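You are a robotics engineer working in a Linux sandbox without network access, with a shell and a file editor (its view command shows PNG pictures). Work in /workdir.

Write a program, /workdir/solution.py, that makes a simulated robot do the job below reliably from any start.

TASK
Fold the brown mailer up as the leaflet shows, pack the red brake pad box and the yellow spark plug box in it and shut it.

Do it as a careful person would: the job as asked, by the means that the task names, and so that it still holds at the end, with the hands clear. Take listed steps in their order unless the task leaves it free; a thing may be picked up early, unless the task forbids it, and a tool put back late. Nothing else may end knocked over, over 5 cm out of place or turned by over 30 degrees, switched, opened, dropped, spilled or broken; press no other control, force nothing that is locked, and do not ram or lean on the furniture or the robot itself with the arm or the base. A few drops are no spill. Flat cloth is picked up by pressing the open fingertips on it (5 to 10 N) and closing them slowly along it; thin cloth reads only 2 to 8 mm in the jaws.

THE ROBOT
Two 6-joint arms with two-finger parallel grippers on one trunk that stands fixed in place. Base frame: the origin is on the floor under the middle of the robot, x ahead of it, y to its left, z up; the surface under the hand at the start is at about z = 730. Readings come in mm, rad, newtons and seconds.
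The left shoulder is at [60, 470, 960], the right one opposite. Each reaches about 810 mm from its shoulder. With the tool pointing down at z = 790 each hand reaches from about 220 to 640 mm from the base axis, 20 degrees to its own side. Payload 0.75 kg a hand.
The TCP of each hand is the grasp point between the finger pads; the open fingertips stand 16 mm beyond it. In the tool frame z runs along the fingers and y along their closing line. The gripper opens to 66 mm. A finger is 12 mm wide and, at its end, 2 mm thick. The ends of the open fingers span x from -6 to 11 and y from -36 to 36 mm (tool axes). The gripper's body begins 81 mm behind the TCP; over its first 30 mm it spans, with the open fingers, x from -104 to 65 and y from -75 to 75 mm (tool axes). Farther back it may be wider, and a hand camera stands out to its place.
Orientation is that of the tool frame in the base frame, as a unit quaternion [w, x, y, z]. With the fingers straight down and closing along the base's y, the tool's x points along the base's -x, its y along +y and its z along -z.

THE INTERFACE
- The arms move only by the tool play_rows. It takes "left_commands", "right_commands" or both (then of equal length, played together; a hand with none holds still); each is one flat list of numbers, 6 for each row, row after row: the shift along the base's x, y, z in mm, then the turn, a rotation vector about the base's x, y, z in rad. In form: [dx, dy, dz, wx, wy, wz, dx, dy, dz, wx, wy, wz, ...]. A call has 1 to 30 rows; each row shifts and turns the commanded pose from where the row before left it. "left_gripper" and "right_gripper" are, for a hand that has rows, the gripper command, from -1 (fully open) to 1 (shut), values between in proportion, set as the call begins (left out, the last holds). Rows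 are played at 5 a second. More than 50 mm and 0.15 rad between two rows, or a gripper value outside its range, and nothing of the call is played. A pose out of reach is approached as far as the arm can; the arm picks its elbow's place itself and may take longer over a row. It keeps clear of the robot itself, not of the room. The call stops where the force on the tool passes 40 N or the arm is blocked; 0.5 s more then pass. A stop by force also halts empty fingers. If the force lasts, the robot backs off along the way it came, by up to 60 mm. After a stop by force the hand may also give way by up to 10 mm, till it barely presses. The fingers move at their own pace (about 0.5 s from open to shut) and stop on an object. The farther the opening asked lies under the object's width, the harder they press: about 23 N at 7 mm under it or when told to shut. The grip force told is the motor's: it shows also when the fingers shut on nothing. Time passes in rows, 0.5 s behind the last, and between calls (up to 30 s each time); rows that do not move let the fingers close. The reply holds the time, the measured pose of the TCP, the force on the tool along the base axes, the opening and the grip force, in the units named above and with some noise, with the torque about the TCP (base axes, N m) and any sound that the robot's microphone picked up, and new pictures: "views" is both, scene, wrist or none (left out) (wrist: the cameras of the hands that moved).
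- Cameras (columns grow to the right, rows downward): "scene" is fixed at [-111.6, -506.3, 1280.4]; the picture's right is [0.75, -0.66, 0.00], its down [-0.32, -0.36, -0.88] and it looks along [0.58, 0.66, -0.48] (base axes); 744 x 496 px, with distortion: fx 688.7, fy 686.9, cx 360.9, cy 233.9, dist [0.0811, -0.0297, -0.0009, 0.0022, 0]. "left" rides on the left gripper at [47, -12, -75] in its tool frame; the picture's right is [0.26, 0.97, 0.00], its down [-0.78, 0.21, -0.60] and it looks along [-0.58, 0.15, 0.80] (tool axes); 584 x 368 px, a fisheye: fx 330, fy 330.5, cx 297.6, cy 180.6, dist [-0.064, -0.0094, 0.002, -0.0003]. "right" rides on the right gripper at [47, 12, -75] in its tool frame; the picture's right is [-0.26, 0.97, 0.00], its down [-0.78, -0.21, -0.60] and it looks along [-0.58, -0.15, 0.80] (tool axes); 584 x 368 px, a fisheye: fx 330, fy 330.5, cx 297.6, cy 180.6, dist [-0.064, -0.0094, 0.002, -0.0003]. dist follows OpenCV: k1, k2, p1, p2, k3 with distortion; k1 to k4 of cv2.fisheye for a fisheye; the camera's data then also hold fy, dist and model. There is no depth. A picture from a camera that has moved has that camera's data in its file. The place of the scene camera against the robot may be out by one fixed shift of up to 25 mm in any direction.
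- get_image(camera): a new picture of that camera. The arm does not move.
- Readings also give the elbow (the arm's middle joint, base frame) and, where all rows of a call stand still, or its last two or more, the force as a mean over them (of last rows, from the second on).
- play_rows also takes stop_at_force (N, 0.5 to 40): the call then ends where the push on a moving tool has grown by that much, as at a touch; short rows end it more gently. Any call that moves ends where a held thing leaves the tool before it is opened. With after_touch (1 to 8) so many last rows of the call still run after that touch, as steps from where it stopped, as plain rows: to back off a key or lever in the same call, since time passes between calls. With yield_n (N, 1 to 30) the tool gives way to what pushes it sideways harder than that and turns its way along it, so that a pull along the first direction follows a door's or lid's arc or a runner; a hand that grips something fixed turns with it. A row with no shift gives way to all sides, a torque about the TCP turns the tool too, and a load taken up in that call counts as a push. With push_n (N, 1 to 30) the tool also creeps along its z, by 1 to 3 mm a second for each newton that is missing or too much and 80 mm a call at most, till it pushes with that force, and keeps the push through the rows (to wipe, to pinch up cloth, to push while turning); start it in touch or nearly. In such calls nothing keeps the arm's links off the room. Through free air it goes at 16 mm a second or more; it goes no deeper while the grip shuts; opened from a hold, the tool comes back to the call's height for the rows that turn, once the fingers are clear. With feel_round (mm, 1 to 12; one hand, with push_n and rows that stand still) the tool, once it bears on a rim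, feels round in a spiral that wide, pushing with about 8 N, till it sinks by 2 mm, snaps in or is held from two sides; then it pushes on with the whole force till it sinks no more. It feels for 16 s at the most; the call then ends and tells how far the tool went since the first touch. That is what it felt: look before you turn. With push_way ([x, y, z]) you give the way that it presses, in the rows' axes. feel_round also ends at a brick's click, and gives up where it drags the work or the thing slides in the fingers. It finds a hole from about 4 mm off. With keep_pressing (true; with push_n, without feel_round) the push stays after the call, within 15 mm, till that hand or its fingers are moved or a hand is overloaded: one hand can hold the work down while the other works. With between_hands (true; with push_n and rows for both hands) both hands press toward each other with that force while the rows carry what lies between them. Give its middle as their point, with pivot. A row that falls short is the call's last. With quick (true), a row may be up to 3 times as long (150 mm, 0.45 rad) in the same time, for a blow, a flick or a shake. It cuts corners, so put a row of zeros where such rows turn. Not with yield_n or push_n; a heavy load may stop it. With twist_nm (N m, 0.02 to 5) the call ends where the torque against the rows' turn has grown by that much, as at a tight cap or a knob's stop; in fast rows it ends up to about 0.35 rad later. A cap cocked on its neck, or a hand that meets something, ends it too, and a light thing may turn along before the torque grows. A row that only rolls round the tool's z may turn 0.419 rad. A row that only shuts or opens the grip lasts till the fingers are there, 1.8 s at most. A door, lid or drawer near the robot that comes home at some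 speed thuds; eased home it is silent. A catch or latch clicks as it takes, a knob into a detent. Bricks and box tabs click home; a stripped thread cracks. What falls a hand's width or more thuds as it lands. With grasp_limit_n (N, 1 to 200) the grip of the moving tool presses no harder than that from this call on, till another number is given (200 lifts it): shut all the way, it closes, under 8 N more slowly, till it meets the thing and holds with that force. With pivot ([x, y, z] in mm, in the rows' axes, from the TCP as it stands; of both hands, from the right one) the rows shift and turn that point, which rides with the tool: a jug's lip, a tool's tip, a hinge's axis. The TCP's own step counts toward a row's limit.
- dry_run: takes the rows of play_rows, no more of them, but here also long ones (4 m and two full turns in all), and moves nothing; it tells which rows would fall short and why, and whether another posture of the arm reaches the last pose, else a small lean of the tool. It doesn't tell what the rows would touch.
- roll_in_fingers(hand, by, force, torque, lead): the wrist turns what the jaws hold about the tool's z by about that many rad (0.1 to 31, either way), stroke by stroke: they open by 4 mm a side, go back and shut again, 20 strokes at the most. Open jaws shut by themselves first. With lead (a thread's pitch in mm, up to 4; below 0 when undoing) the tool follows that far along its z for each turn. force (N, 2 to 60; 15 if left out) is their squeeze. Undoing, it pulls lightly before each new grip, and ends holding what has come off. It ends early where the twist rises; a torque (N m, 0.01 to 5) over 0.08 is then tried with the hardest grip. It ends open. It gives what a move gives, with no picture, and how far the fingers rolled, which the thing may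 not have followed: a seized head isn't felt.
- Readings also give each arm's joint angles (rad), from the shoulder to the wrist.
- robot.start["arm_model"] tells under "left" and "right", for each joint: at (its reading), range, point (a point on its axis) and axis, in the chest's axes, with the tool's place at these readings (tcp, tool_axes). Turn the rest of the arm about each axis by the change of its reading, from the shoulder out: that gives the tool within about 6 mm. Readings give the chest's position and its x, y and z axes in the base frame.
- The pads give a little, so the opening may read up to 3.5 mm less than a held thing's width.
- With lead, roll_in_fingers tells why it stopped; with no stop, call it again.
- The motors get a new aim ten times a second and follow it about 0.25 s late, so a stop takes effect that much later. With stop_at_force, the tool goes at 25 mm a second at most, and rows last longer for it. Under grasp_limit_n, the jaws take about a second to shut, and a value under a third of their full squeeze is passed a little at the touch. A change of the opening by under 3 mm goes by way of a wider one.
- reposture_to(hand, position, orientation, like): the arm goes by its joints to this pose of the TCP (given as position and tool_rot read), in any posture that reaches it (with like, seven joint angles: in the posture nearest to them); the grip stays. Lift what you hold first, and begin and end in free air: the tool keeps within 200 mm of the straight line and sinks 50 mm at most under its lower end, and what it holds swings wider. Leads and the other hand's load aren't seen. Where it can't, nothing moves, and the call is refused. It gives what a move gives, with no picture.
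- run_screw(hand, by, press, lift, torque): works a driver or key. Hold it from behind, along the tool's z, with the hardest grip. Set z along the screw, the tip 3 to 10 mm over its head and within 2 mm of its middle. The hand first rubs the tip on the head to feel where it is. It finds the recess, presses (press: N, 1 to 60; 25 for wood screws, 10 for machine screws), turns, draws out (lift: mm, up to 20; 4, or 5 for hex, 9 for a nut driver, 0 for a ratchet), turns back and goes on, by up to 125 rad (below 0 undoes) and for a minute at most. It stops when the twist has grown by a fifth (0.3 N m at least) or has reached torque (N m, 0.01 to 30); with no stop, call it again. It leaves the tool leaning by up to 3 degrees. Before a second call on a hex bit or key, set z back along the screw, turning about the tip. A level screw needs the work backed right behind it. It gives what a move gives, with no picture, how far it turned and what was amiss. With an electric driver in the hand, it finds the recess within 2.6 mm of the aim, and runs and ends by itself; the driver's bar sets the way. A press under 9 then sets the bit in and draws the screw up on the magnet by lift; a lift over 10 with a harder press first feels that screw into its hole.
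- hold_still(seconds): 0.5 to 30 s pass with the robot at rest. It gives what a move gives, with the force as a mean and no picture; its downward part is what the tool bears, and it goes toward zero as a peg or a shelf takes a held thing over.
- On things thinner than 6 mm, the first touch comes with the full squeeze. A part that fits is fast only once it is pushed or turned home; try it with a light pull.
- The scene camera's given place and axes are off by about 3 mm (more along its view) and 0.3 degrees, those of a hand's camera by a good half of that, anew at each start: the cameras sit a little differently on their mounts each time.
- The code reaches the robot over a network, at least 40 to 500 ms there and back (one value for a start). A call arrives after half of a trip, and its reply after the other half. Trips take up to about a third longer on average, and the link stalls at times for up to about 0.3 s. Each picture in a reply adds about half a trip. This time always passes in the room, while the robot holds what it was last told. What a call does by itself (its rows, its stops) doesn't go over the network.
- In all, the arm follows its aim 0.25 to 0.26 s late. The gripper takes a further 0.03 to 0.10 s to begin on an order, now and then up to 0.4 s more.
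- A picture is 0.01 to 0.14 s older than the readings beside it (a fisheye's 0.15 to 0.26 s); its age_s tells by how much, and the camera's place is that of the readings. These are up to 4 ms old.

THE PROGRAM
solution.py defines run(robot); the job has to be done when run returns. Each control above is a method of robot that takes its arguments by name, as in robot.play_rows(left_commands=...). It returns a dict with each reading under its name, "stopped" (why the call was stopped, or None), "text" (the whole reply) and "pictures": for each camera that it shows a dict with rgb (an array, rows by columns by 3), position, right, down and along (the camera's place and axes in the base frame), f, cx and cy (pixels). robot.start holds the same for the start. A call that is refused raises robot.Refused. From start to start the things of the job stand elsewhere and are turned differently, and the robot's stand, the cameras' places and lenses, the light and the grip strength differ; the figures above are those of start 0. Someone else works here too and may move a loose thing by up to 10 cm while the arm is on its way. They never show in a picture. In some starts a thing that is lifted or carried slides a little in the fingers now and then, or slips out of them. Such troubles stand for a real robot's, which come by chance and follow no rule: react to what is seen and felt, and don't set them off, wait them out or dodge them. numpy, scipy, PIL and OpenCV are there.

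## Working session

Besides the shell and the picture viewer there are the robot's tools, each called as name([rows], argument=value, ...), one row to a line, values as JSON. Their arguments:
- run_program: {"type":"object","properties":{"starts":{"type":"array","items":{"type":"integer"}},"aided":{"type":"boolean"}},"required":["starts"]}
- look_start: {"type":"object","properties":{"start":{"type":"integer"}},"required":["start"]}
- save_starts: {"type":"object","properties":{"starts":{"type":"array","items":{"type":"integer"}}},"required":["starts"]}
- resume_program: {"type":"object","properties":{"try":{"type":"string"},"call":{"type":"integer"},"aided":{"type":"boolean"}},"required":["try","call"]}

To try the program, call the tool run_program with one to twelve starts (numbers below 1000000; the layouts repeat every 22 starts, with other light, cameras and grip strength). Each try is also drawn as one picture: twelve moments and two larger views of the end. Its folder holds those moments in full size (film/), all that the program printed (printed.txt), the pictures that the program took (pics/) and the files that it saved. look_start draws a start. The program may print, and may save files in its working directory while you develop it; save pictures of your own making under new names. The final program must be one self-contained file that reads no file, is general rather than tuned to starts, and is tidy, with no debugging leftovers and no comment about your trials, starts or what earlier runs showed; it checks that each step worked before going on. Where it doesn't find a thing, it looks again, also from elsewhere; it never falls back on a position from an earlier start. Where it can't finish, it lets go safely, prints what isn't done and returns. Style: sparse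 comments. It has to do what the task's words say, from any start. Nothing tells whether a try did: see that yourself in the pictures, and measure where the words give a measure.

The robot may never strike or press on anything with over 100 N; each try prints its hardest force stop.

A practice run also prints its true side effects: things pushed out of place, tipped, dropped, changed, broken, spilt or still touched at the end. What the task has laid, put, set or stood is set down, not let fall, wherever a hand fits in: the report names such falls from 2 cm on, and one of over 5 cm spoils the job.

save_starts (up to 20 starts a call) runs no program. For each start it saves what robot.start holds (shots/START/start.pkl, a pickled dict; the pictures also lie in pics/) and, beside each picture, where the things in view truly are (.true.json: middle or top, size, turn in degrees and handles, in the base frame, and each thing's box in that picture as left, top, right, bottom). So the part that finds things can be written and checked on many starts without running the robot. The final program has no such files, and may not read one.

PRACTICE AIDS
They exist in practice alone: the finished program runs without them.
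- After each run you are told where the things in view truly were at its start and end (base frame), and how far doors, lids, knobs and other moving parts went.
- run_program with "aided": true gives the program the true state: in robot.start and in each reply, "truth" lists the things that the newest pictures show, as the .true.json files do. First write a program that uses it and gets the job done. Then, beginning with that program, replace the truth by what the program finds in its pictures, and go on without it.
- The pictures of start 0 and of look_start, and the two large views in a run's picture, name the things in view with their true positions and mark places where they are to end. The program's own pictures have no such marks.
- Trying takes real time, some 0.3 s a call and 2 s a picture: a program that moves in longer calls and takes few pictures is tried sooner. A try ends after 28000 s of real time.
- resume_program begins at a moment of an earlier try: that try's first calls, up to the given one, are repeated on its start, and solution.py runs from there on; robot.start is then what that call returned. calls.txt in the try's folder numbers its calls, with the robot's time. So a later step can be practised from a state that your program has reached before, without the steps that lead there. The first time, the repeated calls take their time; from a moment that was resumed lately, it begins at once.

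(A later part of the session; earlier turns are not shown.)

```bash
cd /workdir && cat src/steps.py
```

```text
def grip_for(opening):
    return 1 - opening / 33


def lean(u, v):
    """The way up the fingers, leaning by these angles (degrees) toward u and v."""
    return unit((np.tan(np.radians(u)), np.tan(np.radians(v)), 1))


def heading(degrees):
    return rot(np.radians(degrees) * EZ) @ EX


def flat(x, y, yaw):
    return pose(rot(np.radians(yaw) * EZ), (x, y, TABLE))


def yaw_of(M):
    return np.degrees(np.arctan2(M[1, 0] - M[0, 1], M[0, 0] + M[1, 1]))


def level(M, point):
    """The frame on the table that agrees with M in heading and in where the point lies."""
    return flat(*(apply(M, point) - apply(flat(0, 0, yaw_of(M)), point))[:2], yaw_of(M))


def ramp(x, a, b):
    return float(np.clip((x - a) / (b - a), 0, 1))


def on_panel(name, point, angles):
    return apply(panel_poses(angles)[name], point)


def finger(tip, shaft, other, opening, flip):
    """The pose that puts one fingertip at tip; the other finger lies toward other."""
    z = -unit(shaft)
    y = unit(other - np.dot(other, z) * z)
    return pose(np.stack([np.cross(flip * y, z), flip * y, z], 1), tip + y * (opening / 2 + 0.5))


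def across(s, w, z, tilt, opening=0, camera=1):
    """A pose at the side wall with the inner fingertip w out from the middle, leaning outward by tilt."""
    return finger(vec(0, s * w, z), lean(-13 if camera > 0 else -5, s * tilt), s * EY, opening, -s * camera)


def tool(tip, shaft, camera):
    return pose(axes(-unit(shaft), camera), tip)


def resting(point, toward, tilt, flip):
    """Both fingertips on the card, the hand leaning toward a heading; flip 1 has the camera on the lower side."""
    t = np.radians(tilt)
    return tool((*point, CARD + 4.5 * np.sin(t)), np.sin(t) * heading(toward) + np.cos(t) * EZ, flip * heading(toward))


def backed(T, d):
    return moved(T, -d * T[:3, 2])


def vantage(hand, target, shaft, side, height):
    """The pose, this high over the table, from which a hand's camera sees the target between its open fingers."""
    R = axes(-unit(shaft), side)
    ray, eye = R @ vec(-0.42, 0.11 * hand.sign, 0.9), R @ vec(44.5, -12 * hand.sign, -91)
    return pose(R, target - eye + ray * (TABLE + height + eye[2] - target[2]) / ray[2])


# Lean ahead, lean outward, heading of the camera and height of the poses that calibrate an arm.
SURVEY = ((-15, -10, 180, 150), (10, 15, 225, 110), (-15, 55, 315, 110), (-15, 55, 315, 190), (-15, 55, 225, 190),
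          (10, 55, 180, 190), (-35, 15, 45, 190), (-35, -10, 315, 110), (10, 15, 0, 110), (10, 15, 90, 150))


class Job:
    def __init__(self, rig):
        self.rig, self.L, self.R = rig, rig.left, rig.right
        self.M, self.angles = flat(320, 30, 0), dict.fromkeys(CREASES, 0)

    def at(self, hand, T, force=(0, 0, 0)):
        return hand.pressing(self.M @ T, self.M[:3, :3] @ force)

    def obstacles(self, hand):
        panels = [apply(self.M, P) for P in contours(self.angles, 3)]
        other = self.L if hand is self.R else self.R
        return np.vstack(panels + [(P + P.mean(0)) / 2 for P in panels] + [apply(other.aim, CORNERS)])

    def route(self, hand, goal, *beyond):
        """The path to goal, with the detour that leaves the most room."""
        obstacles, best = self.obstacles(hand), (np.inf, None)
        for u, v, z in sorted(product((0, -50), (0, 60, 120), (0, 50, 110)), key=np.linalg.norm):
            detour = self.M[:3, :3] @ (u, hand.sign * v, z)
            if np.linalg.norm(detour) > best[0]:
                break
            points = [moved(hand.aim, detour), moved(goal, detour), goal] if detour.any() else [goal]
            cost = crowding(hand, swings(hand, points), obstacles) + np.linalg.norm(detour)
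            best = min(best, (cost, points), key=lambda way: way[0])
        return swings(hand, best[1] + list(beyond))

    def travel(self, hand, *points, opening=None, **options):
        self.rig.play({hand: self.route(hand, *points)}, None if opening is None else {hand: grip_for(opening)}, [hand], **options)

    def shoot(self, hand, *points):
        self.travel(hand, *points, opening=66, still=2, views='wrist')
        return Shot(hand, self.rig.reply['pictures'][hand.name])

    def survey(self):
        """Calibrates both arms on pictures of the flat blank and finds where it lies."""
        sightings = []
        self.park(self.R)
        for hand in (self.L, self.R):
            s = hand.sign
            for ahead, out, side, height in SURVEY:
                shot = self.shoot(hand, vantage(hand, vec(365, 20 + 40 * s, TABLE), lean(ahead, s * out), heading(s * side), height))
                M = search([shot], self.M, {}, 120)
                found = resect(shot, M)
                if found:
                    self.M = M
                    sightings.append((shot, *found))
            self.park(hand)
        self.M, self.misfit = calibrate(sightings, self.M)
        for hand in self.rig.hands:
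            hand.aim = hand.now
        self.edge = table_edge([self.shoot(self.L, vantage(self.L, vec(420, 290, TABLE), EZ, heading(250), 170))])

    def outlook(self, hand, out=175):
        s = hand.sign
        return self.M @ tool((-30, s * max(out, 30 - s * self.M[1, 3]), 190), lean(0, 5 * s), s * EY)

    def park(self, hand):
        self.travel(hand, self.outlook(hand, 265))

    def photograph(self):
        hands = sorted(self.rig.hands, key=lambda hand: hand.aim[2, 3])
        return [self.shoot(hand, self.outlook(hand)) for hand in hands]

    def press(self, hand, T, force, opening=60):
        T = hand.rest = self.M @ T
        self.travel(hand, moved(T, 110 * EZ), moved(T, 25 * EZ), opening=opening)
        self.rig.go(hand, moved(T, 7 * EZ), step=8, free=True)
        return self.rig.go(hand, T, hand.pressing(T, -force * EZ), step=4)

    def unpress(self, hand):
        self.rig.go(hand, hand.rest, moved(hand.rest, 10 * EZ), step=5)
        self.rig.go(hand, moved(hand.rest, 110 * EZ), free=True)

    def drag(self, goal):
        """Slides the blank under two fingertips."""
        L, T = self.L, resting((35, 40), 0, 0, -1)
        self.press(L, T, 8)
        poses = line(L.rest, goal @ T, 10, 0.04)
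        way = unit(poses[-1][:3, 3] - L.rest[:3, 3])
        self.rig.go(L, *[L.pressing(P, 4.5 * way - 8 * EZ) for P in [L.rest] + poses], L.pressing(poses[-1], -8 * EZ), step=12)
        self.M, L.rest = goal, poses[-1]
        self.unpress(L)

    def overhang(self):
        goal = flat(320, self.edge - 102, 0)
        for _ in range(4):
            if 6 < apply(self.M, (84, 116, 0))[1] - self.edge < 30 and abs(yaw_of(self.M)) < 10:
                break
            self.drag(goal)
            self.look()

    def lift_wall(self, wall):
        """Pinches the wall's left ear where it overhangs the table, lays the blank straight and creases the wall."""
        L, s, ear = self.L, 1 if wall == 'back' else -1, 'left %s ear' % wall
        grasp, goal = pose(axes(-heading(90 - 15 * s), s * EX), (85 * s, 119, CARD / 2)), flat(392, self.edge - 102, 0)
        at = lambda M, a: M @ panel_poses({wall: a, ear: np.interp(a, (30, 110, 150), (14, 0, -18))})[ear] @ grasp
        T = moved(at(self.M, 0), -5 * EZ)
        self.travel(L, moved(T, vec(0, 70, 90)), moved(T, 55 * EY), opening=44)
        self.rig.go(L, T, step=12, free=True)
        self.rig.go(L, T, grip=1, still=5)
        frames = line(self.M, goal, 12, 0.06)
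        rises = [22 + max(0, M[0, 3] - self.M[0, 3]) / 3.2 for M in frames]
        self.rig.go(L, *[at(self.M, a) for a in (6, 12, 18)], *map(at, frames, rises))
        self.M = goal
        self.rig.go(L, *[at(goal, a) for a in (*np.arange(rises[-1] + 6, 121, 6), *np.linspace(124, 151, 7))])
        self.rig.robot.hold_still(seconds=12)
        self.rig.go(L, *[at(goal, a) for a in np.linspace(145, 90, 10)])
        self.rig.go(L, L.aim, grip=grip_for(30), still=3)
        self.rig.go(L, backed(L.aim, 50), free=True)
        self.angles[wall] = 88

    def hold(self, hand, tilt, w=40):
        """Pinches the front wall from above, leaning to the hand's own side."""
        s = hand.sign
        hand.grasp = tool((-WALL_U, s * w, 38), lean(0, s * tilt), s * EY)
        T = self.M @ hand.grasp
        self.travel(hand, moved(backed(T, 60), 60 * EZ), backed(T, 45), opening=36)
        self.rig.go(hand, T, step=10, free=True)
        self.rig.go(hand, T, grip=1, still=5)

    def hold_back(self, hand):
        """Pinches the root of the lid from the side and stands the back wall upright."""
        s = hand.sign
        at = lambda a: panel_poses({'back': a})['lid'] @ tool((120, s * 72, CARD / 2), heading(70 * s), -EX)
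        T, hand.grasp = self.M @ at(self.angles['back']), at(93)
        self.travel(hand, moved(backed(T, 95), 30 * EZ), backed(T, 95), opening=40)
        self.rig.go(hand, T, step=12, free=True)
        self.rig.go(hand, T, grip=1, still=5)
        self.rig.go(hand, self.M @ hand.grasp, step=4)
        self.angles['back'] = 90

    def bear(self, hand, force=9):
        T = self.M @ hand.grasp
        self.rig.go(hand, hand.pressing(T, -force * EZ), step=3)
        if force:
            self.M = level(hand.now @ inv(hand.grasp), hand.grasp[:3, 3])

    def let_go(self, hand):
        self.bear(hand, 2)
        self.rig.go(hand, hand.aim, grip=grip_for(24), still=3)
        self.rig.go(hand, backed(hand.aim, 50), moved(backed(hand.aim, 70), vec(0, 40 * hand.sign, 30)), free=True)

    def carry(self, hand, goal):
        self.rig.go(hand, *[moved(M @ hand.grasp, 2 * EZ) for M in line(self.M, goal, 12, 0.05)], goal @ hand.grasp)
        self.M = goal

    def fold_ear(self, hand, wall):
        s, k, ear = hand.sign, 1 if wall == 'back' else -1, '%s %s ear' % (hand.name, wall)

        def at(a, rho=37, off=5):
            tip = on_panel(ear, (k * (WALL_U + 27), s * (EAR_V + rho), -off), {wall: 87 - 3 * k, ear: a})
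            return self.M @ tool(tip, lean(-k * np.interp(a, (20, 120), (-10, 10 + 17 * k)), s * 54), k * EX)
        first = at(0, 35, 22)
        self.travel(hand, moved(backed(first, 60), 30 * EZ), backed(first, 40), opening=0)
        self.rig.go(hand, first, step=15, free=True)
        self.rig.go(hand, *[at(a, 37 - 5 * ramp(a, 90, 140)) for a in np.linspace(0, 140, 13)])
        self.rig.robot.hold_still(seconds=8)
        self.angles[ear] = 80
        self.rig.go(hand, *[at(a) for a in (120, 100, 80)], backed(at(70), 70), free=True)

    def hold_side(self, hand, forward=False):
        """Pinches a side wall from above; forward keeps the hand clear of the wing and tuck."""
        s = hand.sign
        hand.grasp = tool((-20, s * 90, 46), lean(-36, 0), -EX) if forward else tool((0, s * 90, 38), lean(-12, 0), EX)
        T = self.M @ hand.grasp
        self.travel(hand, backed(T, 110), backed(T, 45), opening=44)
        self.rig.go(hand, T, step=10, free=True)
        self.rig.go(hand, T, grip=1, still=5)

    def raise_flap(self, hand, holder, goal):
        """The holder tips the box so that a finger gets under the side flap and stands it up."""
        s = hand.sign

        def under(a, tilt, rho=102):
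            c, n = np.cos(np.radians(a)), np.sin(np.radians(a))
            return across(s, SIDE_V + rho * c + 3 * n, CARD / 2 + rho * n - 3 * c, tilt, camera=-1)

        def tilted(a):
            R, p = rot(np.radians(a) * s * EX), vec(0, -s * 95, 0)
            return self.M @ pose(R, p - R @ p + a / 3 * EZ)

        def both(frames, poses, **options):
            return self.rig.play({holder: [M @ holder.grasp for M in frames], hand: [M @ T for M, T in zip(frames, poses)]}, **options)
        self.rig.go(holder, *[tilted(a) @ holder.grasp for a in np.linspace(2, 13, 6)])
        first = tilted(13) @ under(-18, 58, 112)
        self.travel(hand, moved(first, self.M[:3, :3] @ (0, s * 45, 80)), moved(first, self.M[:3, :3] @ (0, s * 35, 10)), opening=0)
        self.rig.go(hand, first, step=12, free=True)
        t = np.linspace(0, 1, 9)[1:]
        both([tilted(13 - 13 * x) for x in t], [under(-18 + 48 * x, 58 - 13 * x, 112 - 10 * x) for x in t])
        self.bear(holder)
        self.rig.go(hand, *[self.M @ under(a, 45) for a in np.linspace(36, 90, 10)])
        self.angles[hand.name + ' outer'] = 90
        if goal is not self.M:
            self.bear(holder, 0)
            frames, self.M = line(self.M, goal, 12, 0.05), goal
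            both(frames, [under(90, 45)] * len(frames))
            self.bear(holder)

    def roll_in(self, hand):
        """One fingertip rolls the inner wall down while the other finger keeps the outer wall upright."""
        s, side, go = hand.sign, hand.name, self.rig.go
        at = lambda *a: self.M @ across(s, *a)

        def over(b, tilt, opening):
            c, n = np.cos(np.radians(b)), np.sin(np.radians(b))
            return at(91 - 36 * n + 5 * c, 61 + 36 * c + 4 * n, tilt, opening)
        self.rig.play({hand: swing(hand, hand.aim, over(0, 20, 0))}, free=[hand])
        go(hand, over(10, 20, 28), grip=grip_for(28), step=8)
        go(hand, over(20, 20, 56), grip=grip_for(56), step=8)
        go(hand, *[over(b, 20, 56) for b in np.linspace(30, 100, 8)])
        self.angles.update({side + ' top': 90, side + ' inner': 90})
        for w, z, tilt, opening in ((53, 48, 13, 44), (55, 37, 8, 37), (60, 26, 4, 31), (65, 17, 0, 26), (68, 12, 0, 23)):
            go(hand, at(w, z, tilt, opening), step=4, grip=grip_for(opening), still=1)
        go(hand, at(83, 15, 0, 9), grip=1, still=5)
        go(hand, hand.aim, grip=1, grasp_limit_n=8, still=4)
        go(hand, hand.pressing(at(85, 2, 0, 9), -17 * EZ), step=2, still=1)
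        go(hand, moved(hand.now, -2 * EZ), grip=grip_for(26), grasp_limit_n=200, still=3)
        go(hand, backed(hand.aim, 70), free=True)

    def seat(self, hand):
        """Presses the top of a side wall with the back of a finger, so that the tab clicks home."""
        T = self.M @ across(hand.sign, 76, 60, 50)
        self.travel(hand, moved(T, 22 * EZ), opening=0)
        self.rig.go(hand, T, hand.pressing(T, -14 * EZ), step=3, still=2)
        self.rig.go(hand, T, moved(T, 30 * EZ), step=10, free=True)

    def pack(self, place, width, spot, roll):
        """Takes a small box by its long sides and sets it down at a spot (u, v, heading) on the mailer's floor."""
        R, go = self.R, self.rig.go
        grasp = tool((0, 0, 9), lean(20, 0), -EX)

        obstacles = self.obstacles(R)
        ways = [(moved(place @ pose(rot(np.radians(turn + skew) * EZ) @ rot(np.radians(a) * EX) @ grasp[:3, :3], 0), 9 * EZ), abs(a) + 1.5 * abs(skew))
                for turn in (0, 180) for a in range(-12, 13, 4) for skew in range(-15, 16, 5)]
        T = min(ways, key=lambda way: crowding(R, [way[0], moved(way[0], 85 * EZ)], obstacles) / 10 + way[1])[0]
        self.travel(R, moved(T, 70 * EZ), moved(T, 40 * EZ), opening=width + 16)
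        go(R, T, step=10, free=True)
        go(R, T, grip=1, grasp_limit_n=14, still=7)
        go(R, moved(T, 85 * EZ), step=20)
        self.load = inv(T) @ place
        goal = self.M @ pose(rot(np.radians(spot[2]) * EZ) @ rot(np.radians(roll) * EX), (*spot[:2], CARD + width / 2 * abs(np.sin(np.radians(roll))))) @ grasp
        over = moved(goal, self.M[:3, :3] @ (-22, 6, 95))
        self.travel(R, over)
        self.load = None
        go(R, moved(goal, self.M[:3, :3] @ (0, 6, 30)), moved(goal, self.M[:3, :3] @ (0, 6, 6)), step=10, free=True)
        go(R, goal, step=3)
        go(R, goal, grip=grip_for(width + 6), grasp_limit_n=200, still=3)
        go(R, moved(goal, 30 * EZ), over, step=12, free=True)

    def fold_wing(self, hand):
        """One finger pushes the wing round; then the jaws squeeze it toward the lid."""
        s, wing, go = hand.sign, hand.name + ' wing', self.rig.go

        def at(a, opening, rho=37, off=4):
            tip = on_panel(wing, (154, s * (WING_V + rho), -off), {**self.angles, wing: a}) - np.interp(a, (0, 30, 80, 120), (0, 14, 10, 0)) * EX
            return self.M @ finger(tip, lean(np.interp(a, (0, 30, 90), (10, -8, 0)), s * 58), EX, opening, -s)
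        first = at(0, 44, 37, 20)
        self.travel(hand, moved(backed(first, 70), -70 * EX), backed(first, 70), opening=44)
        go(hand, first, step=15, free=True)
        for a in (15, 30, 45, 60, 75, 90, 105, 120):
            go(hand, at(a, 44, 39), step=6)
        for a, opening in ((132, 34), (144, 26), (152, 18)):
            go(hand, at(a, opening), grip=grip_for(opening), still=2)
        self.rig.robot.hold_still(seconds=12)
        self.angles[wing] = 90
        go(hand, at(120, 44), at(100, 44), at(80, 44), backed(at(70, 44), 70), grip=grip_for(44), free=True)

    def fold_tuck(self, hand):
        s, go = hand.sign, self.rig.go
        grasp = tool((TUCK_U + 30, s * 66, CARD / 2), heading(s * 80), EX)

        def at(a):
            self.angles['tuck'] = a
            return self.M @ panel_poses(self.angles)['tuck'] @ grasp
        T = at(self.angles['tuck'])
        self.travel(hand, backed(T, 70), opening=44)
        go(hand, T, step=12, free=True)
        go(hand, T, grip=1, still=5)
        go(hand, *[at(a) for a in np.linspace(8, 130, 18)])
        self.rig.robot.hold_still(seconds=10)
        go(hand, *[at(a) for a in np.linspace(122, 76, 7)])
        go(hand, hand.aim, grip=grip_for(22), still=3)
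        go(hand, backed(hand.aim, 80), free=True)

    def on_lid(self, hand, lid, below, slant, opening, side):
        """One fingertip on the outside of the lid, below the tuck's crease; the other finger lies in front."""
        self.angles['lid'] = lid
        tip = on_panel('lid', (TUCK_U - below, hand.sign * 30, -1), self.angles)
        ahead = rot(np.radians(slant + 90 - lid - self.angles['back']) * EY)
        return self.M @ finger(tip, ahead @ lean(0, hand.sign * side), ahead @ -EX, opening, -hand.sign)

    def crease_lid(self, hand, holder):
        """Leads the lid forward by its tuck; once the wings are in, the push is downward and needs no holder."""
        s, go = hand.sign, self.rig.go
        grasp = tool((TUCK_U + 30, s * 66, CARD / 2), heading(s * 95), EX)

        def at(lid, force=0, off=0):
            self.angles['lid'] = lid
            P = panel_poses(self.angles)
            return self.at(hand, P['tuck'] @ moved(grasp, -off * EZ), force * P['lid'][:3, 2])
        T = at(self.angles['lid'], off=3)
        self.travel(hand, backed(T, 70), opening=24)
        go(hand, T, step=10, free=True)
        go(hand, T, grip=1, still=5)
        self.angles['back'] = 90
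        for a in (10, 20):
            go(hand, at(a, 1), step=4)
        self.let_go(holder)
        for a in (28, 36, 45, 54, 60):
            go(hand, at(a, 0.7), step=4)
        self.rig.robot.hold_still(seconds=10)
        go(hand, at(50), at(38), step=5)
        go(hand, at(38, off=3), grip=grip_for(18), still=3)
        go(hand, backed(hand.aim, 70), free=True)

    def shut(self, hand):
        """One fingertip brings the lid down while the other steers the tuck in behind the front wall."""
        go = self.rig.go

        def astride(lid, tuck, rho=36, wider=0):
            self.angles['tuck'] = tuck
            t = np.radians(tuck)
            ahead, up = rho * np.sin(t) + 2.5 * (1 - np.cos(t)), 36 + rho * np.cos(t) + 2.5 * np.sin(t)
            opening = np.hypot(ahead, up) + wider
            return self.on_lid(hand, lid, 36, np.degrees(np.arctan2(up, ahead)), opening, np.interp(lid, (20, 60), (32, 12))), opening
        lid, tuck = self.angles['lid'], self.angles['tuck']
        T, opening = astride(lid, tuck - 6)
        self.travel(hand, backed(T, 55), opening=min(66, opening))
        go(hand, T, step=10, free=True)
        for way in ((max(lid, 42), 88), (50, 110), (57, 112), (63, 109, 33), (68, 104, 28)):
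            T, opening = astride(*way)
            go(hand, T, grip=grip_for(opening), step=4, still=1)
        go(hand, *[self.on_lid(hand, lid, 36, slant, 50, 12) for lid, slant in ((71, 60), (76, 80), (84, 98), (90, 108))], grip=grip_for(50), step=4)
        T = hand.aim
        go(hand, hand.pressing(T, -7 * EZ), step=3, still=3)
        self.rig.robot.hold_still(seconds=15)
        go(hand, T, moved(T, 14 * EZ), step=2)
        go(hand, moved(T, 60 * EZ), step=10, free=True)

    def square_up(self):
        """With the lid held down, pushes the front wall upright against the tuck."""
        L, at = self.L, lambda u: tool((u, 20, 48), lean(-18, 22), EY)
        T = self.M @ at(-68)
        self.travel(L, backed(T, 90), opening=0)
        self.press(self.R, tool((0, -35, 62), lean(0, -38), -EY), 9, 50)
        self.rig.go(L, T, step=8, free=True)
        self.rig.go(L, self.at(L, at(-55), 3 * EX), step=3)
        self.rig.robot.hold_still(seconds=15)
        self.rig.go(L, T, backed(T, 60), step=8, free=True)
        self.unpress(self.R)
```

```bash
cd /workdir && cat src/debug.py src/exp.py; cat tmp/off.py; cat tmp/v.py; cat tmp/hist.py; cat tmp/trk.py; cat lg.sh; ls runs | tail -20
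```

```text
import pickle, json, os, sys, copy
np.set_printoptions(precision=1, suppress=True, linewidth=200)
LOG = open('log.txt', 'w')
def say(*a): print(*a, file=LOG, flush=True)
SHORT = {'front wall':'F','back wall':'B','left front ear':'lfe','right front ear':'rfe','left back ear':'lbe','right back ear':'rbe','left outer wall':'lo','right outer wall':'ro','left wall top':'lt','right wall top':'rt','left inner wall':'li','right inner wall':'ri','lid':'lid','left lid wing':'lw','right lid wing':'rw','tuck flap':'tuck'}
def truth_dict(r):
    return {SHORT[t['name'][13:]]: t['now'] for t in r.get('truth', []) if 'now' in t and t['name'][13:] in SHORT}
def truth_pose(r):
    T = {t['name']: t for t in r.get('truth', [])}
    if 'brown mailer' not in T: return None
    m = T['brown mailer']; A, B = [(0, 0)], [m['centre'][:2]]
    PP = panel_poses({LONG[k]: v for k, v in truth_dict(r).items()})
    for k, t in T.items():
        n = LONG.get(SHORT.get(k[13:]))
        if n and all(p == 'floor' or 'brown mailer ' + FULL[p] in T for p in chain(n)):
            A.append(apply(PP[n], (*PIVOT[n], 1.5))[:2]); B.append(t['pivot'][:2])
    from scipy.optimize import least_squares
    a0 = np.radians(m['yaw'] + 90); A, B = np.array(A), np.array(B)
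    def res(x): return np.r_[np.ravel(A @ rot(EZ * x[2])[:2, :2].T + x[:2] - B), (x[2] - a0) * 57]
    x = least_squares(res, [*m['centre'][:2], a0], loss='soft_l1').x
    return pose(rot(EZ * x[2]), (*x[:2], 730))
LONG = dict(F='front', B='back', lid='lid', tuck='tuck', **{s[0] + k: s + ' ' + v for s in HANDS for k, v in dict(fe='front ear', be='back ear', o='outer', t='top', i='inner', w='wing').items()})
FULL = {LONG[v]: k for k, v in SHORT.items()}
def chain(n): return [] if n == 'floor' else [PANELS[n][0]] + chain(PANELS[n][0])
PIVOT = {n: PANELS[n][1] for n in CREASES}
for s_ in HANDS:
    PIVOT[s_ + ' front ear'] = (-80.7, 90 * SIGN[s_]); PIVOT[s_ + ' back ear'] = (80.7, 90 * SIGN[s_]); PIVOT[s_ + ' wing'] = (158, WING_V * SIGN[s_])
LAST = {}
def truth_line(r):
    out = ['M%d,%d,%d %d t%d' % (*t['centre'], t['yaw'] + 90, t['tilt']) for t in r.get('truth', []) if t['name'] == 'brown mailer']
    if out == LAST.get('M'): out = []
    elif out: LAST['M'] = out
    return ' '.join(out + ['%s=%.0f' % kv for kv in sorted(truth_dict(r).items()) if abs(kv[1] - LAST.get(kv[0], 0)) > .9 and not LAST.update([kv])])
class DebugRig(Rig):
    def __init__(self, robot, state=None):
        super().__init__(robot)
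        self.log, self.G, self.quiet = [robot.start], np.eye(4), 0
        if state:
            old = pickle.load(open('/workdir/runs/%s/log.pkl' % state[0], 'rb')); r = old[state[1]]
            self.log, self.G = [None] * state[1] + [r], old[-1]['G']
            for h in self.hands:
                h.__dict__.update({k: v for k, v in r['hands'][h.name].items() if k != 'x'}); h.model.x = old[-1]['x'][h.name]
        still = robot.hold_still
        def hold_still(**k):
            self.take(still(**k))
            (lambda: self.noted([h for h in self.hands if h.now[2, 3] < 900]))()
            return self.reply
        robot.hold_still = hold_still
    def true_pose(self):
        for r in self.log[::-1]:
            M = r and truth_pose(r)
            if M is not None: return self.G @ M
    def noted(self, paths):
        r = dict(self.reply); self.log.append(r); job = self.job
        for c, p in r['pictures'].items(): cv2.imwrite('c%d_%s.png' % (len(self.log) - 1, c), p['rgb'][:, :, ::-1])
        r['hands'] = {h.name: dict({k: copy.deepcopy(v) for k, v in h.__dict__.items() if k != 'model'}, x=h.model.x.copy()) for h in self.hands}
        r['job'] = {k: copy.deepcopy(v) for k, v in job.__dict__.items() if k not in ('rig', 'L', 'R', 'shots')}
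        Mt = self.true_pose(); Mi = inv(job.M if Mt is None else Mt)
        s = ' | '.join('%s %s d%s F%s o%.0f g%.0f' % (h.name[0], (Mi @ h.now)[:3, 3], ((Mi @ h.now)[:3, 3] - (Mi @ h.aim)[:3, 3]).round().astype(int), (h.force @ job.M[:3, :3]).round().astype(int), h.opening, r[h.name + '_gripper_force']) for h in paths)
        extra = [(k[:5] + ':' + str(r[k]))[:110] for k in r if 'reach' in k or 'sound' in k or 'hear' in k]
        f = sys._getframe(2)
        while f.f_code.co_name in ('go', 'play', 'travel', 'shoot', '<lambda>', '<listcomp>', 'wait', 'hold_still'): f = f.f_back
        r['where'] = f.f_code.co_name
        if r['where'] == 'survey' and not r['stopped'] and not extra: return
        say(len(self.log) - 1, r['where'], ' '.join(s.split()), (r['stopped'] or '')[:75], *extra, truth_line(r))
    def save(self):
        self.log[-1].update(G=self.G, x={h.name: h.model.x for h in self.hands})
        pickle.dump(self.log, open('log.pkl', 'wb'))
class Debug:
    def survey(self):
        if OFFLINE: return
        super().survey()
        if 'truth' in self.rig.reply:
            self.rig.G = np.eye(4); self.rig.G = self.M @ inv(self.rig.true_pose())
        say('# misfit %.1f edge %d' % (self.misfit, self.edge), self.rig.G[:2, 3], self.L.model.x[12:15], self.R.model.x[12:15])
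    def true_item(self, name):
        from_ = [r for r in self.rig.log[::-1] if r] if not OFFLINE else [{'truth': truth(LAYOUT).values()}]
        t = [t for r in from_ for t in r.get('truth', []) if t['name'].startswith(name)][0]
        return self.rig.G @ flat(*t['centre'][:2], t['yaw'] + 90)
    def true_angles(self):
        out = {}
        for r in self.rig.log: out.update({LONG[k]: v for k, v in truth_dict(r or {}).items()})
        return out
    def item(self, name):
        R = self.R
        for x in (400, 520): self.shoot(R, vantage(R, vec(x, -230, TABLE), EZ, heading(250), 160))
        self.shoot(R, vantage(R, self.true_item(name)[:3, 3], EZ, heading(215), 90))
        return self.true_item(name)
    def look(self):
        self.photograph()
        if not OFFLINE:
            self.M = self.rig.true_pose(); self.angles.update(self.true_angles())
            say('#', ' '.join('%s=%.0f' % (SHORT[FULL[k]], v) for k, v in self.angles.items() if abs(v) > 2))
OFFLINE = False
def run(robot):
    rig = DebugRig(robot, STATE)
    job = type('J', (Debug, Job), {})(rig); rig.job = job
    if STATE: job.__dict__.update(rig.log[-1]['job'])
    try: script(job)
    except Trouble as e: say('# TROUBLE', e); print('trouble', e, len(rig.log))
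    finally: rig.save()


STATE = None
def script(j):
    L, R = j.L, j.R
    def need(ok, what):
        if not OFFLINE and not ok: raise Trouble(what)
    A = j.angles
    j.survey()
    j.look(); j.overhang()
    j.lift_wall('back'); j.look(); need(A['back'] > 65, 'back')
    j.lift_wall('front'); j.look(); need(A['front'] > 65, 'front')
    j.park(L); j.hold(R, 45, 60); j.carry(R, flat(380, 125, 0)); j.bear(R); j.fold_ear(L, 'front'); j.fold_ear(L, 'back'); j.let_go(R); j.look()
    need(min(A['left front ear'], A['left back ear']) > 55, 'left ears')
    j.park(R); j.hold(L, 40, 45); j.carry(L, flat(380, 140, 0)); j.bear(L); j.fold_ear(R, 'front'); j.fold_ear(R, 'back'); j.let_go(L); j.look()
    need(min(A['right front ear'], A['right back ear']) > 55, 'right ears')
    j.park(R); j.hold_back(L); j.raise_flap(R, L, flat(380, 30, 0)); j.roll_in(R); j.seat(R); j.let_go(L); j.look()
    need(A['right top'] > 72 and A['right outer'] > 80, 'right side')
    j.park(L); j.hold_side(R); j.raise_flap(L, R, j.M); j.roll_in(L); j.seat(L); j.let_go(R); j.look()
    need(A['left top'] > 72 and A['left outer'] > 80, 'left side')
    j.park(L); j.pack(j.item('red'), 46, (4, -43, 180), 8); j.look()
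    j.park(L); j.pack(j.item('yellow'), 24, (-6, 27, -90), 12); j.look()
    j.park(R); j.hold_side(L, True); j.bear(L); j.fold_tuck(R); j.fold_wing(R); j.let_go(L); j.look()
    need(A['tuck'] > 55 and A['right wing'] > 75, 'tuck, wing')
    j.park(L); j.hold_side(R, True); j.bear(R); j.fold_wing(L); j.let_go(R); j.look()
    need(A['left wing'] > 75, 'left wing')
    j.park(L); j.hold_side(R, True); j.bear(R); j.crease_lid(L, R); j.look()
    j.park(R); j.shut(L); j.look()
    j.square_up(); j.look()
# offline run of script(): ideal tracking, reports reach / limits / keep-out / hand-hand trouble
import sys,os; os.chdir('/workdir/tmp')
exec(open('/workdir/tmp/chk.py').read())
exec(open('/workdir/solution.py').read().replace('class Hand:','class Hand:',1))
from dev import start
OFFLINE=True
PANELCHECK=[a for a in sys.argv[2:]]; VERB='v' in PANELCHECK
class Off(Rig):
    def play(self,paths,grips=None,free=(),still=0,views='none',**o):
        self.reply['pictures']=dict(left=0,right=0)
        for h,g in (grips or {}).items(): h.grip=g
        f=sys._getframe(1)
        while f.f_code.co_name in('go','travel','shoot'): f=f.f_back
        name=f.f_code.co_name+':%d<'%f.f_lineno+f.f_back.f_code.co_name; worst=self.W.setdefault(name if VERB else name.split(':')[0]+'<%d'%f.f_back.f_lineno,{})
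        def note(k,v,lim):
            if v<lim and v<worst.get(k,1e9): worst[k]=v
        n=max(len(p) for p in paths.values()); self.t+=(n+still)*.2+.8
        for i in range(n):
            for h,p in paths.items():
                h.aim=p[min(i,len(p)-1)]; h.reading=h.goal=h.aim@inv(TIP); h.opening=33*(1-h.grip)
                q,sp=joints_for(h.name,h.reading); ('q' in PANELCHECK and i==len(p)-1) and print(name,h.name[0],np.degrees(q).round()); note(h.name[0]+' reach',sp,10)
                lim=np.minimum(q-LIMITS[:,0],LIMITS[:,1]-q); note(h.name[0]+' limit%d'%(lim.argmin()+1),lim.min()*57,6); note(h.name[0]+' wrist',q[4]*57,15)
                for k,v in parts(h.name,h.opening).items():
                    W=apply(h.aim,cloud(h.name,h.opening)[k][0]); note(h.name[0]+' base '+k,np.maximum(W[:,0]-179,W[:,2]-838).min(),8)
                    if k[0]!='f': note(h.name[0]+' table '+k,np.maximum(W[:,2]-730,W[:,1]-self.job.edge).min(),15)
            if (i%3==0 or i==n-1) and np.linalg.norm(self.left.aim[:3,3]-self.right.aim[:3,3])<330:
                Tl,Tr=self.left.aim,self.right.aim
                for k,c in cloud('left',self.left.opening).items():
                    for k2,c2 in cloud('right',self.right.opening).items():
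                        note('hands %s/%s'%(k,k2),max(sdist(apply(inv(Tr)@Tl,c[0]),c2),sdist(apply(inv(Tl)@Tr,c2[0]),c)),20)
            if (i%2==0 or i==n-1) and not name.startswith(('drag','carry','lift_wall')):
                PP=panel_poses(self.job.angles)
                for h in paths:
                    if getattr(self.job,'load',None) is not None:
                        bx=boxpts((-43,43),(-23,23),(0,22)); c=(bx,ConvexHull(bx).equations)
                        for pn in PANELS: note('load/%s'%(pn.replace(' ','_')),sdist(apply(inv(h.aim@self.job.load)@self.job.M@PP[pn],PC[pn]),c)-1.5,8)
                    for k,c in cloud(h.name,h.opening).items():
                        if k[0]=='f' and 'f' not in PANELCHECK and not name.split('<')[0].startswith(('pack','park')): continue
                        for pn in PANELS: note('%s %s/%s'%(h.name[0],k,pn.replace(' ','_')),sdist(apply(inv(h.aim)@self.job.M@PP[pn],PC[pn]),c)-1.5,5 if k[0]!='f' else -1)
        for h,p in paths.items():
            if h.name=='right':
                for G in p[::2]+p[-1:]:
                    if G[2,3]<860:
                        for tn,(T,t) in THINGS.items():
                            if name.startswith('pack') and tn.startswith(('red brake','yellow spark')) and np.linalg.norm(T[:2,3]-G[:2,3])<45 or np.linalg.norm(T[:2,3]-G[:2,3])>250: continue
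                            if tn.startswith(('red brake','yellow spark')) and self.job.angles['tuck']>5: continue
                            a,b,c=t['size']; bx=boxpts((-b/2,b/2),(-a/2,a/2),(0,c)); hull=(bx,ConvexHull(bx).equations)
                            for k,cl in cloud(h.name,h.opening).items(): note('thing %s/%s'%(k[0],tn[:6]),sdist(apply(inv(T)@G,cl[0]),hull),8)
        if 'raise_flap' in name or 'carry' in name or 'fold_ear' in name:
            rim=apply(self.job.M@panel_poses(self.job.angles)['right inner'],PC['right inner'])
            for tn,(T,t) in THINGS.items():
                a,b,c=t['size']; bx=boxpts((-b/2,b/2),(-a/2,a/2),(0,c)); note('flap/'+tn[:6],sdist(apply(inv(T),rim),(bx,ConvexHull(bx).equations)),15)
        return True
class Shot:
    def __init__(s,*a): pass
EDGE={1:300,6:260,10:312,20:298}
Hand.pressing=lambda s,G,f: G
class Fake:
    def __init__(s,k): s.start=start(k)
    def hold_still(s,seconds): pass
ALL={}
for LAYOUT in (range(22) if sys.argv[1]=='all' else map(int,sys.argv[1].split(','))):
    rig=Off(Fake(LAYOUT)); rig.t=0; rig.W={}; rig.G=np.eye(4); rig.reply=dict(rig.reply)
    job=type('J',(Debug,Job),{})(rig); job.M=layout(LAYOUT); rig.job=job; job.edge=EDGE.get(LAYOUT,290)
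    THINGS={n+str(i):(flat(*t['centre'][:2],t['yaw']+90),t) for i,(n,t) in enumerate(truth(LAYOUT).items()) if not n.startswith('brown') and 'centre' in t and 'size' in t and t['centre'][2]>700}
    if STATE and 'r' in PANELCHECK:
        r=pickle.load(open('/workdir/runs/%s/log.pkl'%STATE[0],'rb'))[STATE[1]]; job.__dict__.update(r['job'])
        for h in rig.hands: h.__dict__.update({k:v for k,v in r['hands'][h.name].items() if k!='x'})
    else:
        for h in rig.hands: h.aim=job.outlook(h,265)
    script(job)
    for n,w in rig.W.items():
        for k,v in w.items(): ALL.setdefault(n,{}).setdefault(k,[]).append((v,LAYOUT))
for n,w in ALL.items():
    if w: print(n,' '.join('[%s %d @%d x%d]'%(k,*min(v),len(v)) for k,v in w.items()))
print('time %d'%rig.t)
import sys,os,time; sys.path.insert(0,'/workdir'); os.chdir('/workdir/tmp')
exec(open('/workdir/solution.py').read())
from dev import start,truth
def layout(s):
    m=truth(s)['brown mailer']; return flat(*m['centre'][:2],m['yaw']+90)
def draw(shot,M,angles,z=1.5,classes=False):
    im=shot.lens['rgb'][:,:,::-1].copy(); im=(255*(im/255.)**.8).astype(np.uint8)
    if classes: im[shot.card]=(0,140,255); im[shot.clear]=(255,255,255); im[shot.table]=(0,160,0)
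    im=cv2.resize(im,None,fx=z,fy=z,interpolation=cv2.INTER_CUBIC)
    if M is not None:
        e=shot.edges(M,angles,3); r=shot.misses(e,M,angles)
        for P in contours(angles,3): cv2.polylines(im,[((shot.project(apply(M,P))+.5)*z*16-8).astype(np.int32)],True,(255,128,0),1,cv2.LINE_AA,4)
        for p,x in zip(e.pixels,r): cv2.circle(im,tuple(((p+.5)*z).astype(int)),1,(0,255,0) if abs(x)<1.2 else (0,0,255),-1)
    return im
def sheet(ims,cols):
    ims=ims+[np.zeros_like(ims[0])]*(-len(ims)%cols); cv2.imwrite('/workdir/tmp/a.png',np.vstack([np.hstack(ims[i:i+cols]) for i in range(0,len(ims),cols)]))
def xyt(M): return vec(M[0,3],M[1,3],np.degrees(np.arctan2(M[1,0],M[0,0])))
import glob
def load(run):
    return pickle.load(open(sorted(glob.glob('/workdir/runs/'+run+'*'))[0 if '_' not in run else 0]+'/log.pkl','rb')) if '_' not in run else pickle.load(open('/workdir/runs/'+run+'/log.pkl','rb'))
def shot_of(log,i,name,hands={}):
    h=hands.setdefault((id(log),name),None) or Hand(name,log[i]); hands[id(log),name]=h
    h.take(log[i]); h.model.x=log[-1]['hands'][name]['x'] if 'x' not in log[-1] else log[-1]['x'][name]
    return Shot(h,log[i]['pictures'][name])
def looks(run):
    log=load(run); out=[]; A=dict.fromkeys(CREASES,0); M=None
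    for i,r in enumerate(log):
        if r is None: continue
        A.update({LONG[k]:v for k,v in truth_dict(r).items()}); Mt=truth_pose(r); M=M if Mt is None else Mt
        if r.get('where')=='photograph' and r['pictures']:
            if out and out[-1]['i']>=i-2 and list(r['pictures'])[0] not in out[-1]['pics']: out[-1]['pics'][list(r['pictures'])[0]]=i; out[-1].update(i=i,A=dict(A),M=log[-1]['G']@M)
            else: out.append(dict(i=i,pics={list(r['pictures'])[0]:i},job=r['job'],A=dict(A),M=log[-1]['G']@M,after=[x['where'] for x in log[:i] if x and x.get('where') not in (None,'photograph','let_go','bear','unpress','park')][-1]))
    return log,out
def sh(n): return SHORT[FULL[n]]
# hist.py RUN keys from to : true crease angles after each call, only where they change
import sys,re
run,keys=sys.argv[1],sys.argv[2].split(','); a,b=(int(x) for x in sys.argv[3:5]) if len(sys.argv)>3 else (0,9999)
out=[]; last=None
for l in open('/workdir/runs/%s/log.txt'%run):
    if l[0]=='#': continue
    w=l.split(); n=int(w[0])
    kv=[x for x in w if x.split('=')[0] in keys and '=' in x]+['CLICK']*('click' in l)+['STOP']*('stopped' in l and 'left the tool' not in l)
    if kv and a<=n<=b: out.append(('| %s '%w[1][:9] if w[1]!=last else '')+'%d:%s'%(n,','.join(kv))); last=w[1]
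print(run,' '.join(out))
exec(open('/workdir/tmp/v.py').read())
ims=[]
for run in sys.argv[1].split(','):
    log,L=looks(run)
    for l in L:
        if len(sys.argv)>2 and str(l['i']) not in sys.argv[2].split(','): continue
        shots=[shot_of(log,i,n) for n,i in sorted(l['pics'].items())]; t=time.time()
        M,A,q=track(shots,l['job']['M'],l['job']['angles'],30); d=xyt(inv(l['M'])@M)
        print(run[4:],l['i'],l['after'][:9],'q%.2f'%q,d,' '.join('%s:%d/%d'%(sh(n),round(A[n]),round(l['A'][n])) for n in CREASES if abs(A[n]-l['A'][n])>(3 if n in('front','back','lid','tuck') else 6)))
        if len(sys.argv)>2: ims+=[draw(s,M,A,1.2) for s in shots]
if ims: sheet(ims,2)
# lg.sh RUN FROM TO [width]
cd /workdir; awk -v a=$2 -v b=$3 '($1>=a && $1<=b && $1!="#") || ($1=="#" && on) {print; on=1; next} {on=0}' runs/$1/log.txt | sed 's/\.[0-9]*\([] ]\)/\1/g; s/\[ */[/g; s/ \]/]/g; s/ g0 / /; s/-0\b/0/g; s/  */ /g' | cut -c1-${4:-160}
045_start4
046_start4
047_start4
048_start4
049_start4
050_start4
051_start4
052_start4
053_start4
054_start4
055_start1
055_start10
055_start20
055_start6
056_start1
056_start10
056_start13
056_start17
056_start2
056_start6
```

```bash
cd /workdir && for s in 1 2 6 10 13 17; do python3 tmp/hist.py 056_start$s lfe,lbe,rfe,rbe,B,F,ro,rt,ri 55 150; done
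```

```text
056_start1 | lift_wall 62:lbe=12 63:B=30,F=2 64:B=139,F=1,lbe=-14 65:B=141,lbe=-15 66:B=90,lbe=4 67:B=83,lbe=-0 | photograp 70:rbe=-1 | lift_wall 73:B=81,F=-0,lfe=13 74:F=14 75:B=80,F=139,lfe=-15,rfe=-5 76:F=141,rfe=-14 77:B=78,F=87,lfe=2,rfe=-1 78:F=84,lfe=-2 | hold 85:B=77,F=89 | bear 87:F=87 | fold_ear 90:lfe=128 91:lfe=130 92:lfe=76 95:lbe=122 96:lbe=124 97:lbe=73 | let_go 99:B=76,F=84 | hold 107:F=89 | bear 109:F=88 | fold_ear 112:rfe=125 113:rfe=126 114:rfe=74 117:B=70,rbe=114 118:rbe=115 119:rbe=67,rfe=72 | let_go 121:F=84 | hold_back 130:B=90 | both 134:B=86,rbe=69,ri=12,ro=20,rt=13 | bear 135:rbe=70,ri=13,rt=14 | raise_fla 136:rbe=81,rfe=76,ri=10,ro=47,rt=64 | bear 137:rfe=74,ro=42,rt=75 | both 138:rbe=80,ri=9,ro=40,rt=78 | bear 139:B=91,rbe=71,ri=1,ro=7,rt=41 | roll_in 144:rbe=80,ro=10 145:rbe=88,ro=14 146:B=92,rbe=89 147:rbe=88 148:rbe=91,rfe=77 149:rfe=74
056_start2 | hold 61:B=76,F=88 | bear 63:F=86 | fold_ear 66:lfe=133 67:lfe=134 68:lfe=79 71:lbe=126 72:lbe=128 73:lbe=75 | bear 74:F=87 | let_go 75:F=83 | hold 83:B=74,F=90 | bear 85:F=87 | fold_ear 88:rfe=135 90:rfe=80 93:B=70,rbe=122 94:rbe=123 95:rbe=72,rfe=75 | let_go 97:F=83 | hold_back 106:B=91 | both 110:B=87,rbe=74,ri=10,ro=23,rt=11 | bear 111:B=88,ri=12,ro=20,rt=13 | raise_fla 112:B=89,rbe=87,rfe=83,ri=8,ro=67,rt=36 | bear 113:B=88,rt=38 | both 114:B=89,rfe=84,ri=6,ro=71,rt=30 | bear 115:B=92,rbe=89 | roll_in 116:ro=73,rt=32 117:rfe=87,ro=80 118:rfe=88,ro=84 119:B=91,rfe=91,ri=33,ro=90,rt=57 120:rfe=92,rt=72 121:rfe=93,ri=52 122:ri=68,rt=74 123:rfe=91,ri=72,ro=89 125:ri=86,rt=72 126:rfe=89,ri=94,rt=70 127:ri=96 128:ri=111,ro=90,rt=69 130:F=81,ri=110,rt=70 131:ri=104,rt=68 132:rfe=85,ri=66,ro=71,rt=43 | seat 133:rfe=80,ro=51,rt=42 134:rbe=88 135:B=92,rfe=86,ri=89,ro=53,rt=30 136:rfe=80,ri=65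,ro=51,rt=42 | bear 137:B=90,rbe=86 | let_go 138:B=83,rbe=81,ro=50 139:B=81,rbe=79
056_start6 | hold 61:B=77,F=89 | bear 63:F=88 | fold_ear 66:lfe=130 68:lfe=77 71:B=75,lbe=125 72:lbe=126 73:lbe=74 | bear 74:ro=1 | let_go 75:F=84 | hold 83:F=90 | bear 85:F=89 | fold_ear 88:rfe=131 90:rfe=78 93:B=71,rbe=124 94:rbe=126 95:rbe=74,rfe=76 | let_go 97:F=84 | hold_back 106:B=92 | raise_fla 107:B=90 | both 110:B=88,rbe=75,ri=11,ro=20,rt=12 | raise_fla 112:rbe=88,rfe=86,ri=7,ro=76,rt=19 | bear 113:ri=5,ro=78,rt=16 | both 114:B=91,ri=4,rt=14 | bear 115:B=93,rbe=89 | roll_in 116:rfe=87,ri=3,ro=80,rt=13 117:B=92,rfe=89,ri=-1,ro=89,rt=8 118:ri=4,ro=90,rt=15 119:rbe=90,rfe=90,ri=31,rt=61 120:rfe=92,ri=34,rt=75 121:rfe=93,ri=44,rt=79 122:F=81,rfe=89,ri=62,ro=88,rt=80 123:ri=68,rt=82 124:ri=80 125:ri=84 126:ri=111,ro=90,rt=69 128:ri=107,rt=73 129:ri=106 | seat 133:ri=96,rt=83,CLICK | let_go 137:F=83 | hold_side 144:B=91 | both 148:B=87,lbe=75,rt=84 | raise_fla 150:lbe=88,lfe=88
056_start10 | lift_wall 62:lbe=12 63:B=43,F=2,lbe=10 64:B=139,lbe=-14 65:B=141,lbe=-15 66:B=90,lbe=2 67:B=83 | photograp 70:rbe=-1 | lift_wall 73:F=-0,lfe=12 74:B=81,F=14,lfe=13 75:F=139,lfe=-15,rfe=-5 76:F=141,rfe=-14 77:B=79,F=88,lfe=4,rfe=-1 78:B=78,F=84,lfe=1 | hold 85:F=89 | bear 87:F=88 | fold_ear 90:lfe=132 92:lfe=78 95:lbe=128 96:B=77,lbe=130 97:lbe=76 | let_go 99:F=84 | hold 107:B=75,F=90 | bear 109:F=89 | fold_ear 112:rfe=124 113:rfe=125 114:rfe=74 117:B=68,rbe=123 118:rbe=124 119:B=69,rbe=73 | let_go 121:F=84 | hold_back 130:B=90 | both 134:B=87,rbe=74,ri=10,ro=22,rt=11 | bear 135:B=88,ri=12,ro=20,rt=14 | raise_fla 136:B=90,rbe=73,ro=6,rt=23 | bear 137:B=88,ri=-1 | both 138:B=90 | bear 139:B=91,ri=0 | roll_in 140:rt=26 143:rbe=74 145:rbe=87,ro=6 146:B=92,rbe=89 147:F=90,rbe=86,rfe=72 148:F=91,rbe=89,rfe=74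,rt=25 149:rbe=90,rfe=74
056_start13 | hold 61:F=89 | bear 63:F=87 | fold_ear 64:B=77 66:lfe=135 68:lfe=80 71:B=79,lbe=132 72:B=78,lbe=134 73:lbe=79 | let_go 75:F=84 | hold 83:B=76,F=90 | bear 85:F=88 | fold_ear 88:rfe=130 89:rfe=132 90:rfe=78 93:B=72,rbe=124 94:rbe=125 95:rbe=73 | let_go 97:F=84 | hold_back 106:B=90 | both 110:B=87,rbe=75,ri=9,ro=24,rt=11 | raise_fla 112:B=88,rbe=88,rfe=87,ri=7,ro=82,rt=8 | bear 113:ri=5,rt=6 | both 114:B=90,ro=84,rt=5 | bear 115:B=92,ri=4 | roll_in 116:rfe=88,ro=85 117:rbe=90,rfe=90,ro=90,rt=7 118:B=91,ri=9,rt=11 119:ri=23,rt=63 120:rfe=91,ri=30,rt=74 121:rfe=90,ri=34,ro=89,rt=82 122:rfe=91,ri=56,rt=84 123:ri=57,rt=86 124:ri=70,rt=87 125:rfe=89,ri=74 126:ri=108,ro=90,rt=72 129:ri=100,rt=80,CLICK | seat 134:ri=94,rt=85 135:ri=93,rt=86 | hold_side 145:ri=95 | both 149:B=89,lbe=80
056_start17 | lift_wall 62:lbe=10 63:B=38,F=2 64:B=139,lbe=-14 65:B=140 66:B=89,lbe=4 67:B=82,lbe=1 | photograp 70:rbe=-1 | lift_wall 73:B=80,F=-0,lfe=13 74:F=14 75:B=79,F=139,lfe=-14,rfe=-4 76:F=140,rfe=-12 77:B=78,F=88,lfe=5,rfe=-1 78:F=83,lfe=1 | hold 85:B=77,F=89 | bear 87:F=88 | fold_ear 90:lfe=134 92:lfe=79 95:B=73,lbe=114 96:lbe=115 97:lbe=67 | let_go 99:F=84 | hold 107:F=88 | fold_ear 112:rfe=127 113:rfe=128 114:rfe=76 117:rbe=126 118:B=72,rbe=127 119:rbe=75 | let_go 121:F=84 | hold_back 130:B=91 | both 134:B=87,rbe=76,ri=9,ro=25,rt=10 | bear 135:B=88,ri=10,ro=23,rt=11 | raise_fla 136:B=91,rbe=89,rfe=86,ri=7,ro=80 | bear 137:B=88,ri=5,ro=82,rt=10 | both 138:B=90,rt=9 | bear 139:B=93,ri=4 | roll_in 140:rfe=88,ro=83 141:B=92,rfe=89,ro=89 142:rbe=90,ri=8,ro=90,rt=13 143:rfe=90,ri=34,rt=55 144:ri=37,ro=89,rt=69 145:rfe=95,ri=48,ro=90,rt=74 146:rfe=89,ri=66,ro=88,rt=76 147:rfe=90,ri=83,ro=89,rt=73 148:ri=93,rt=71 149:ri=95 150:ri=111,rt=69
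```

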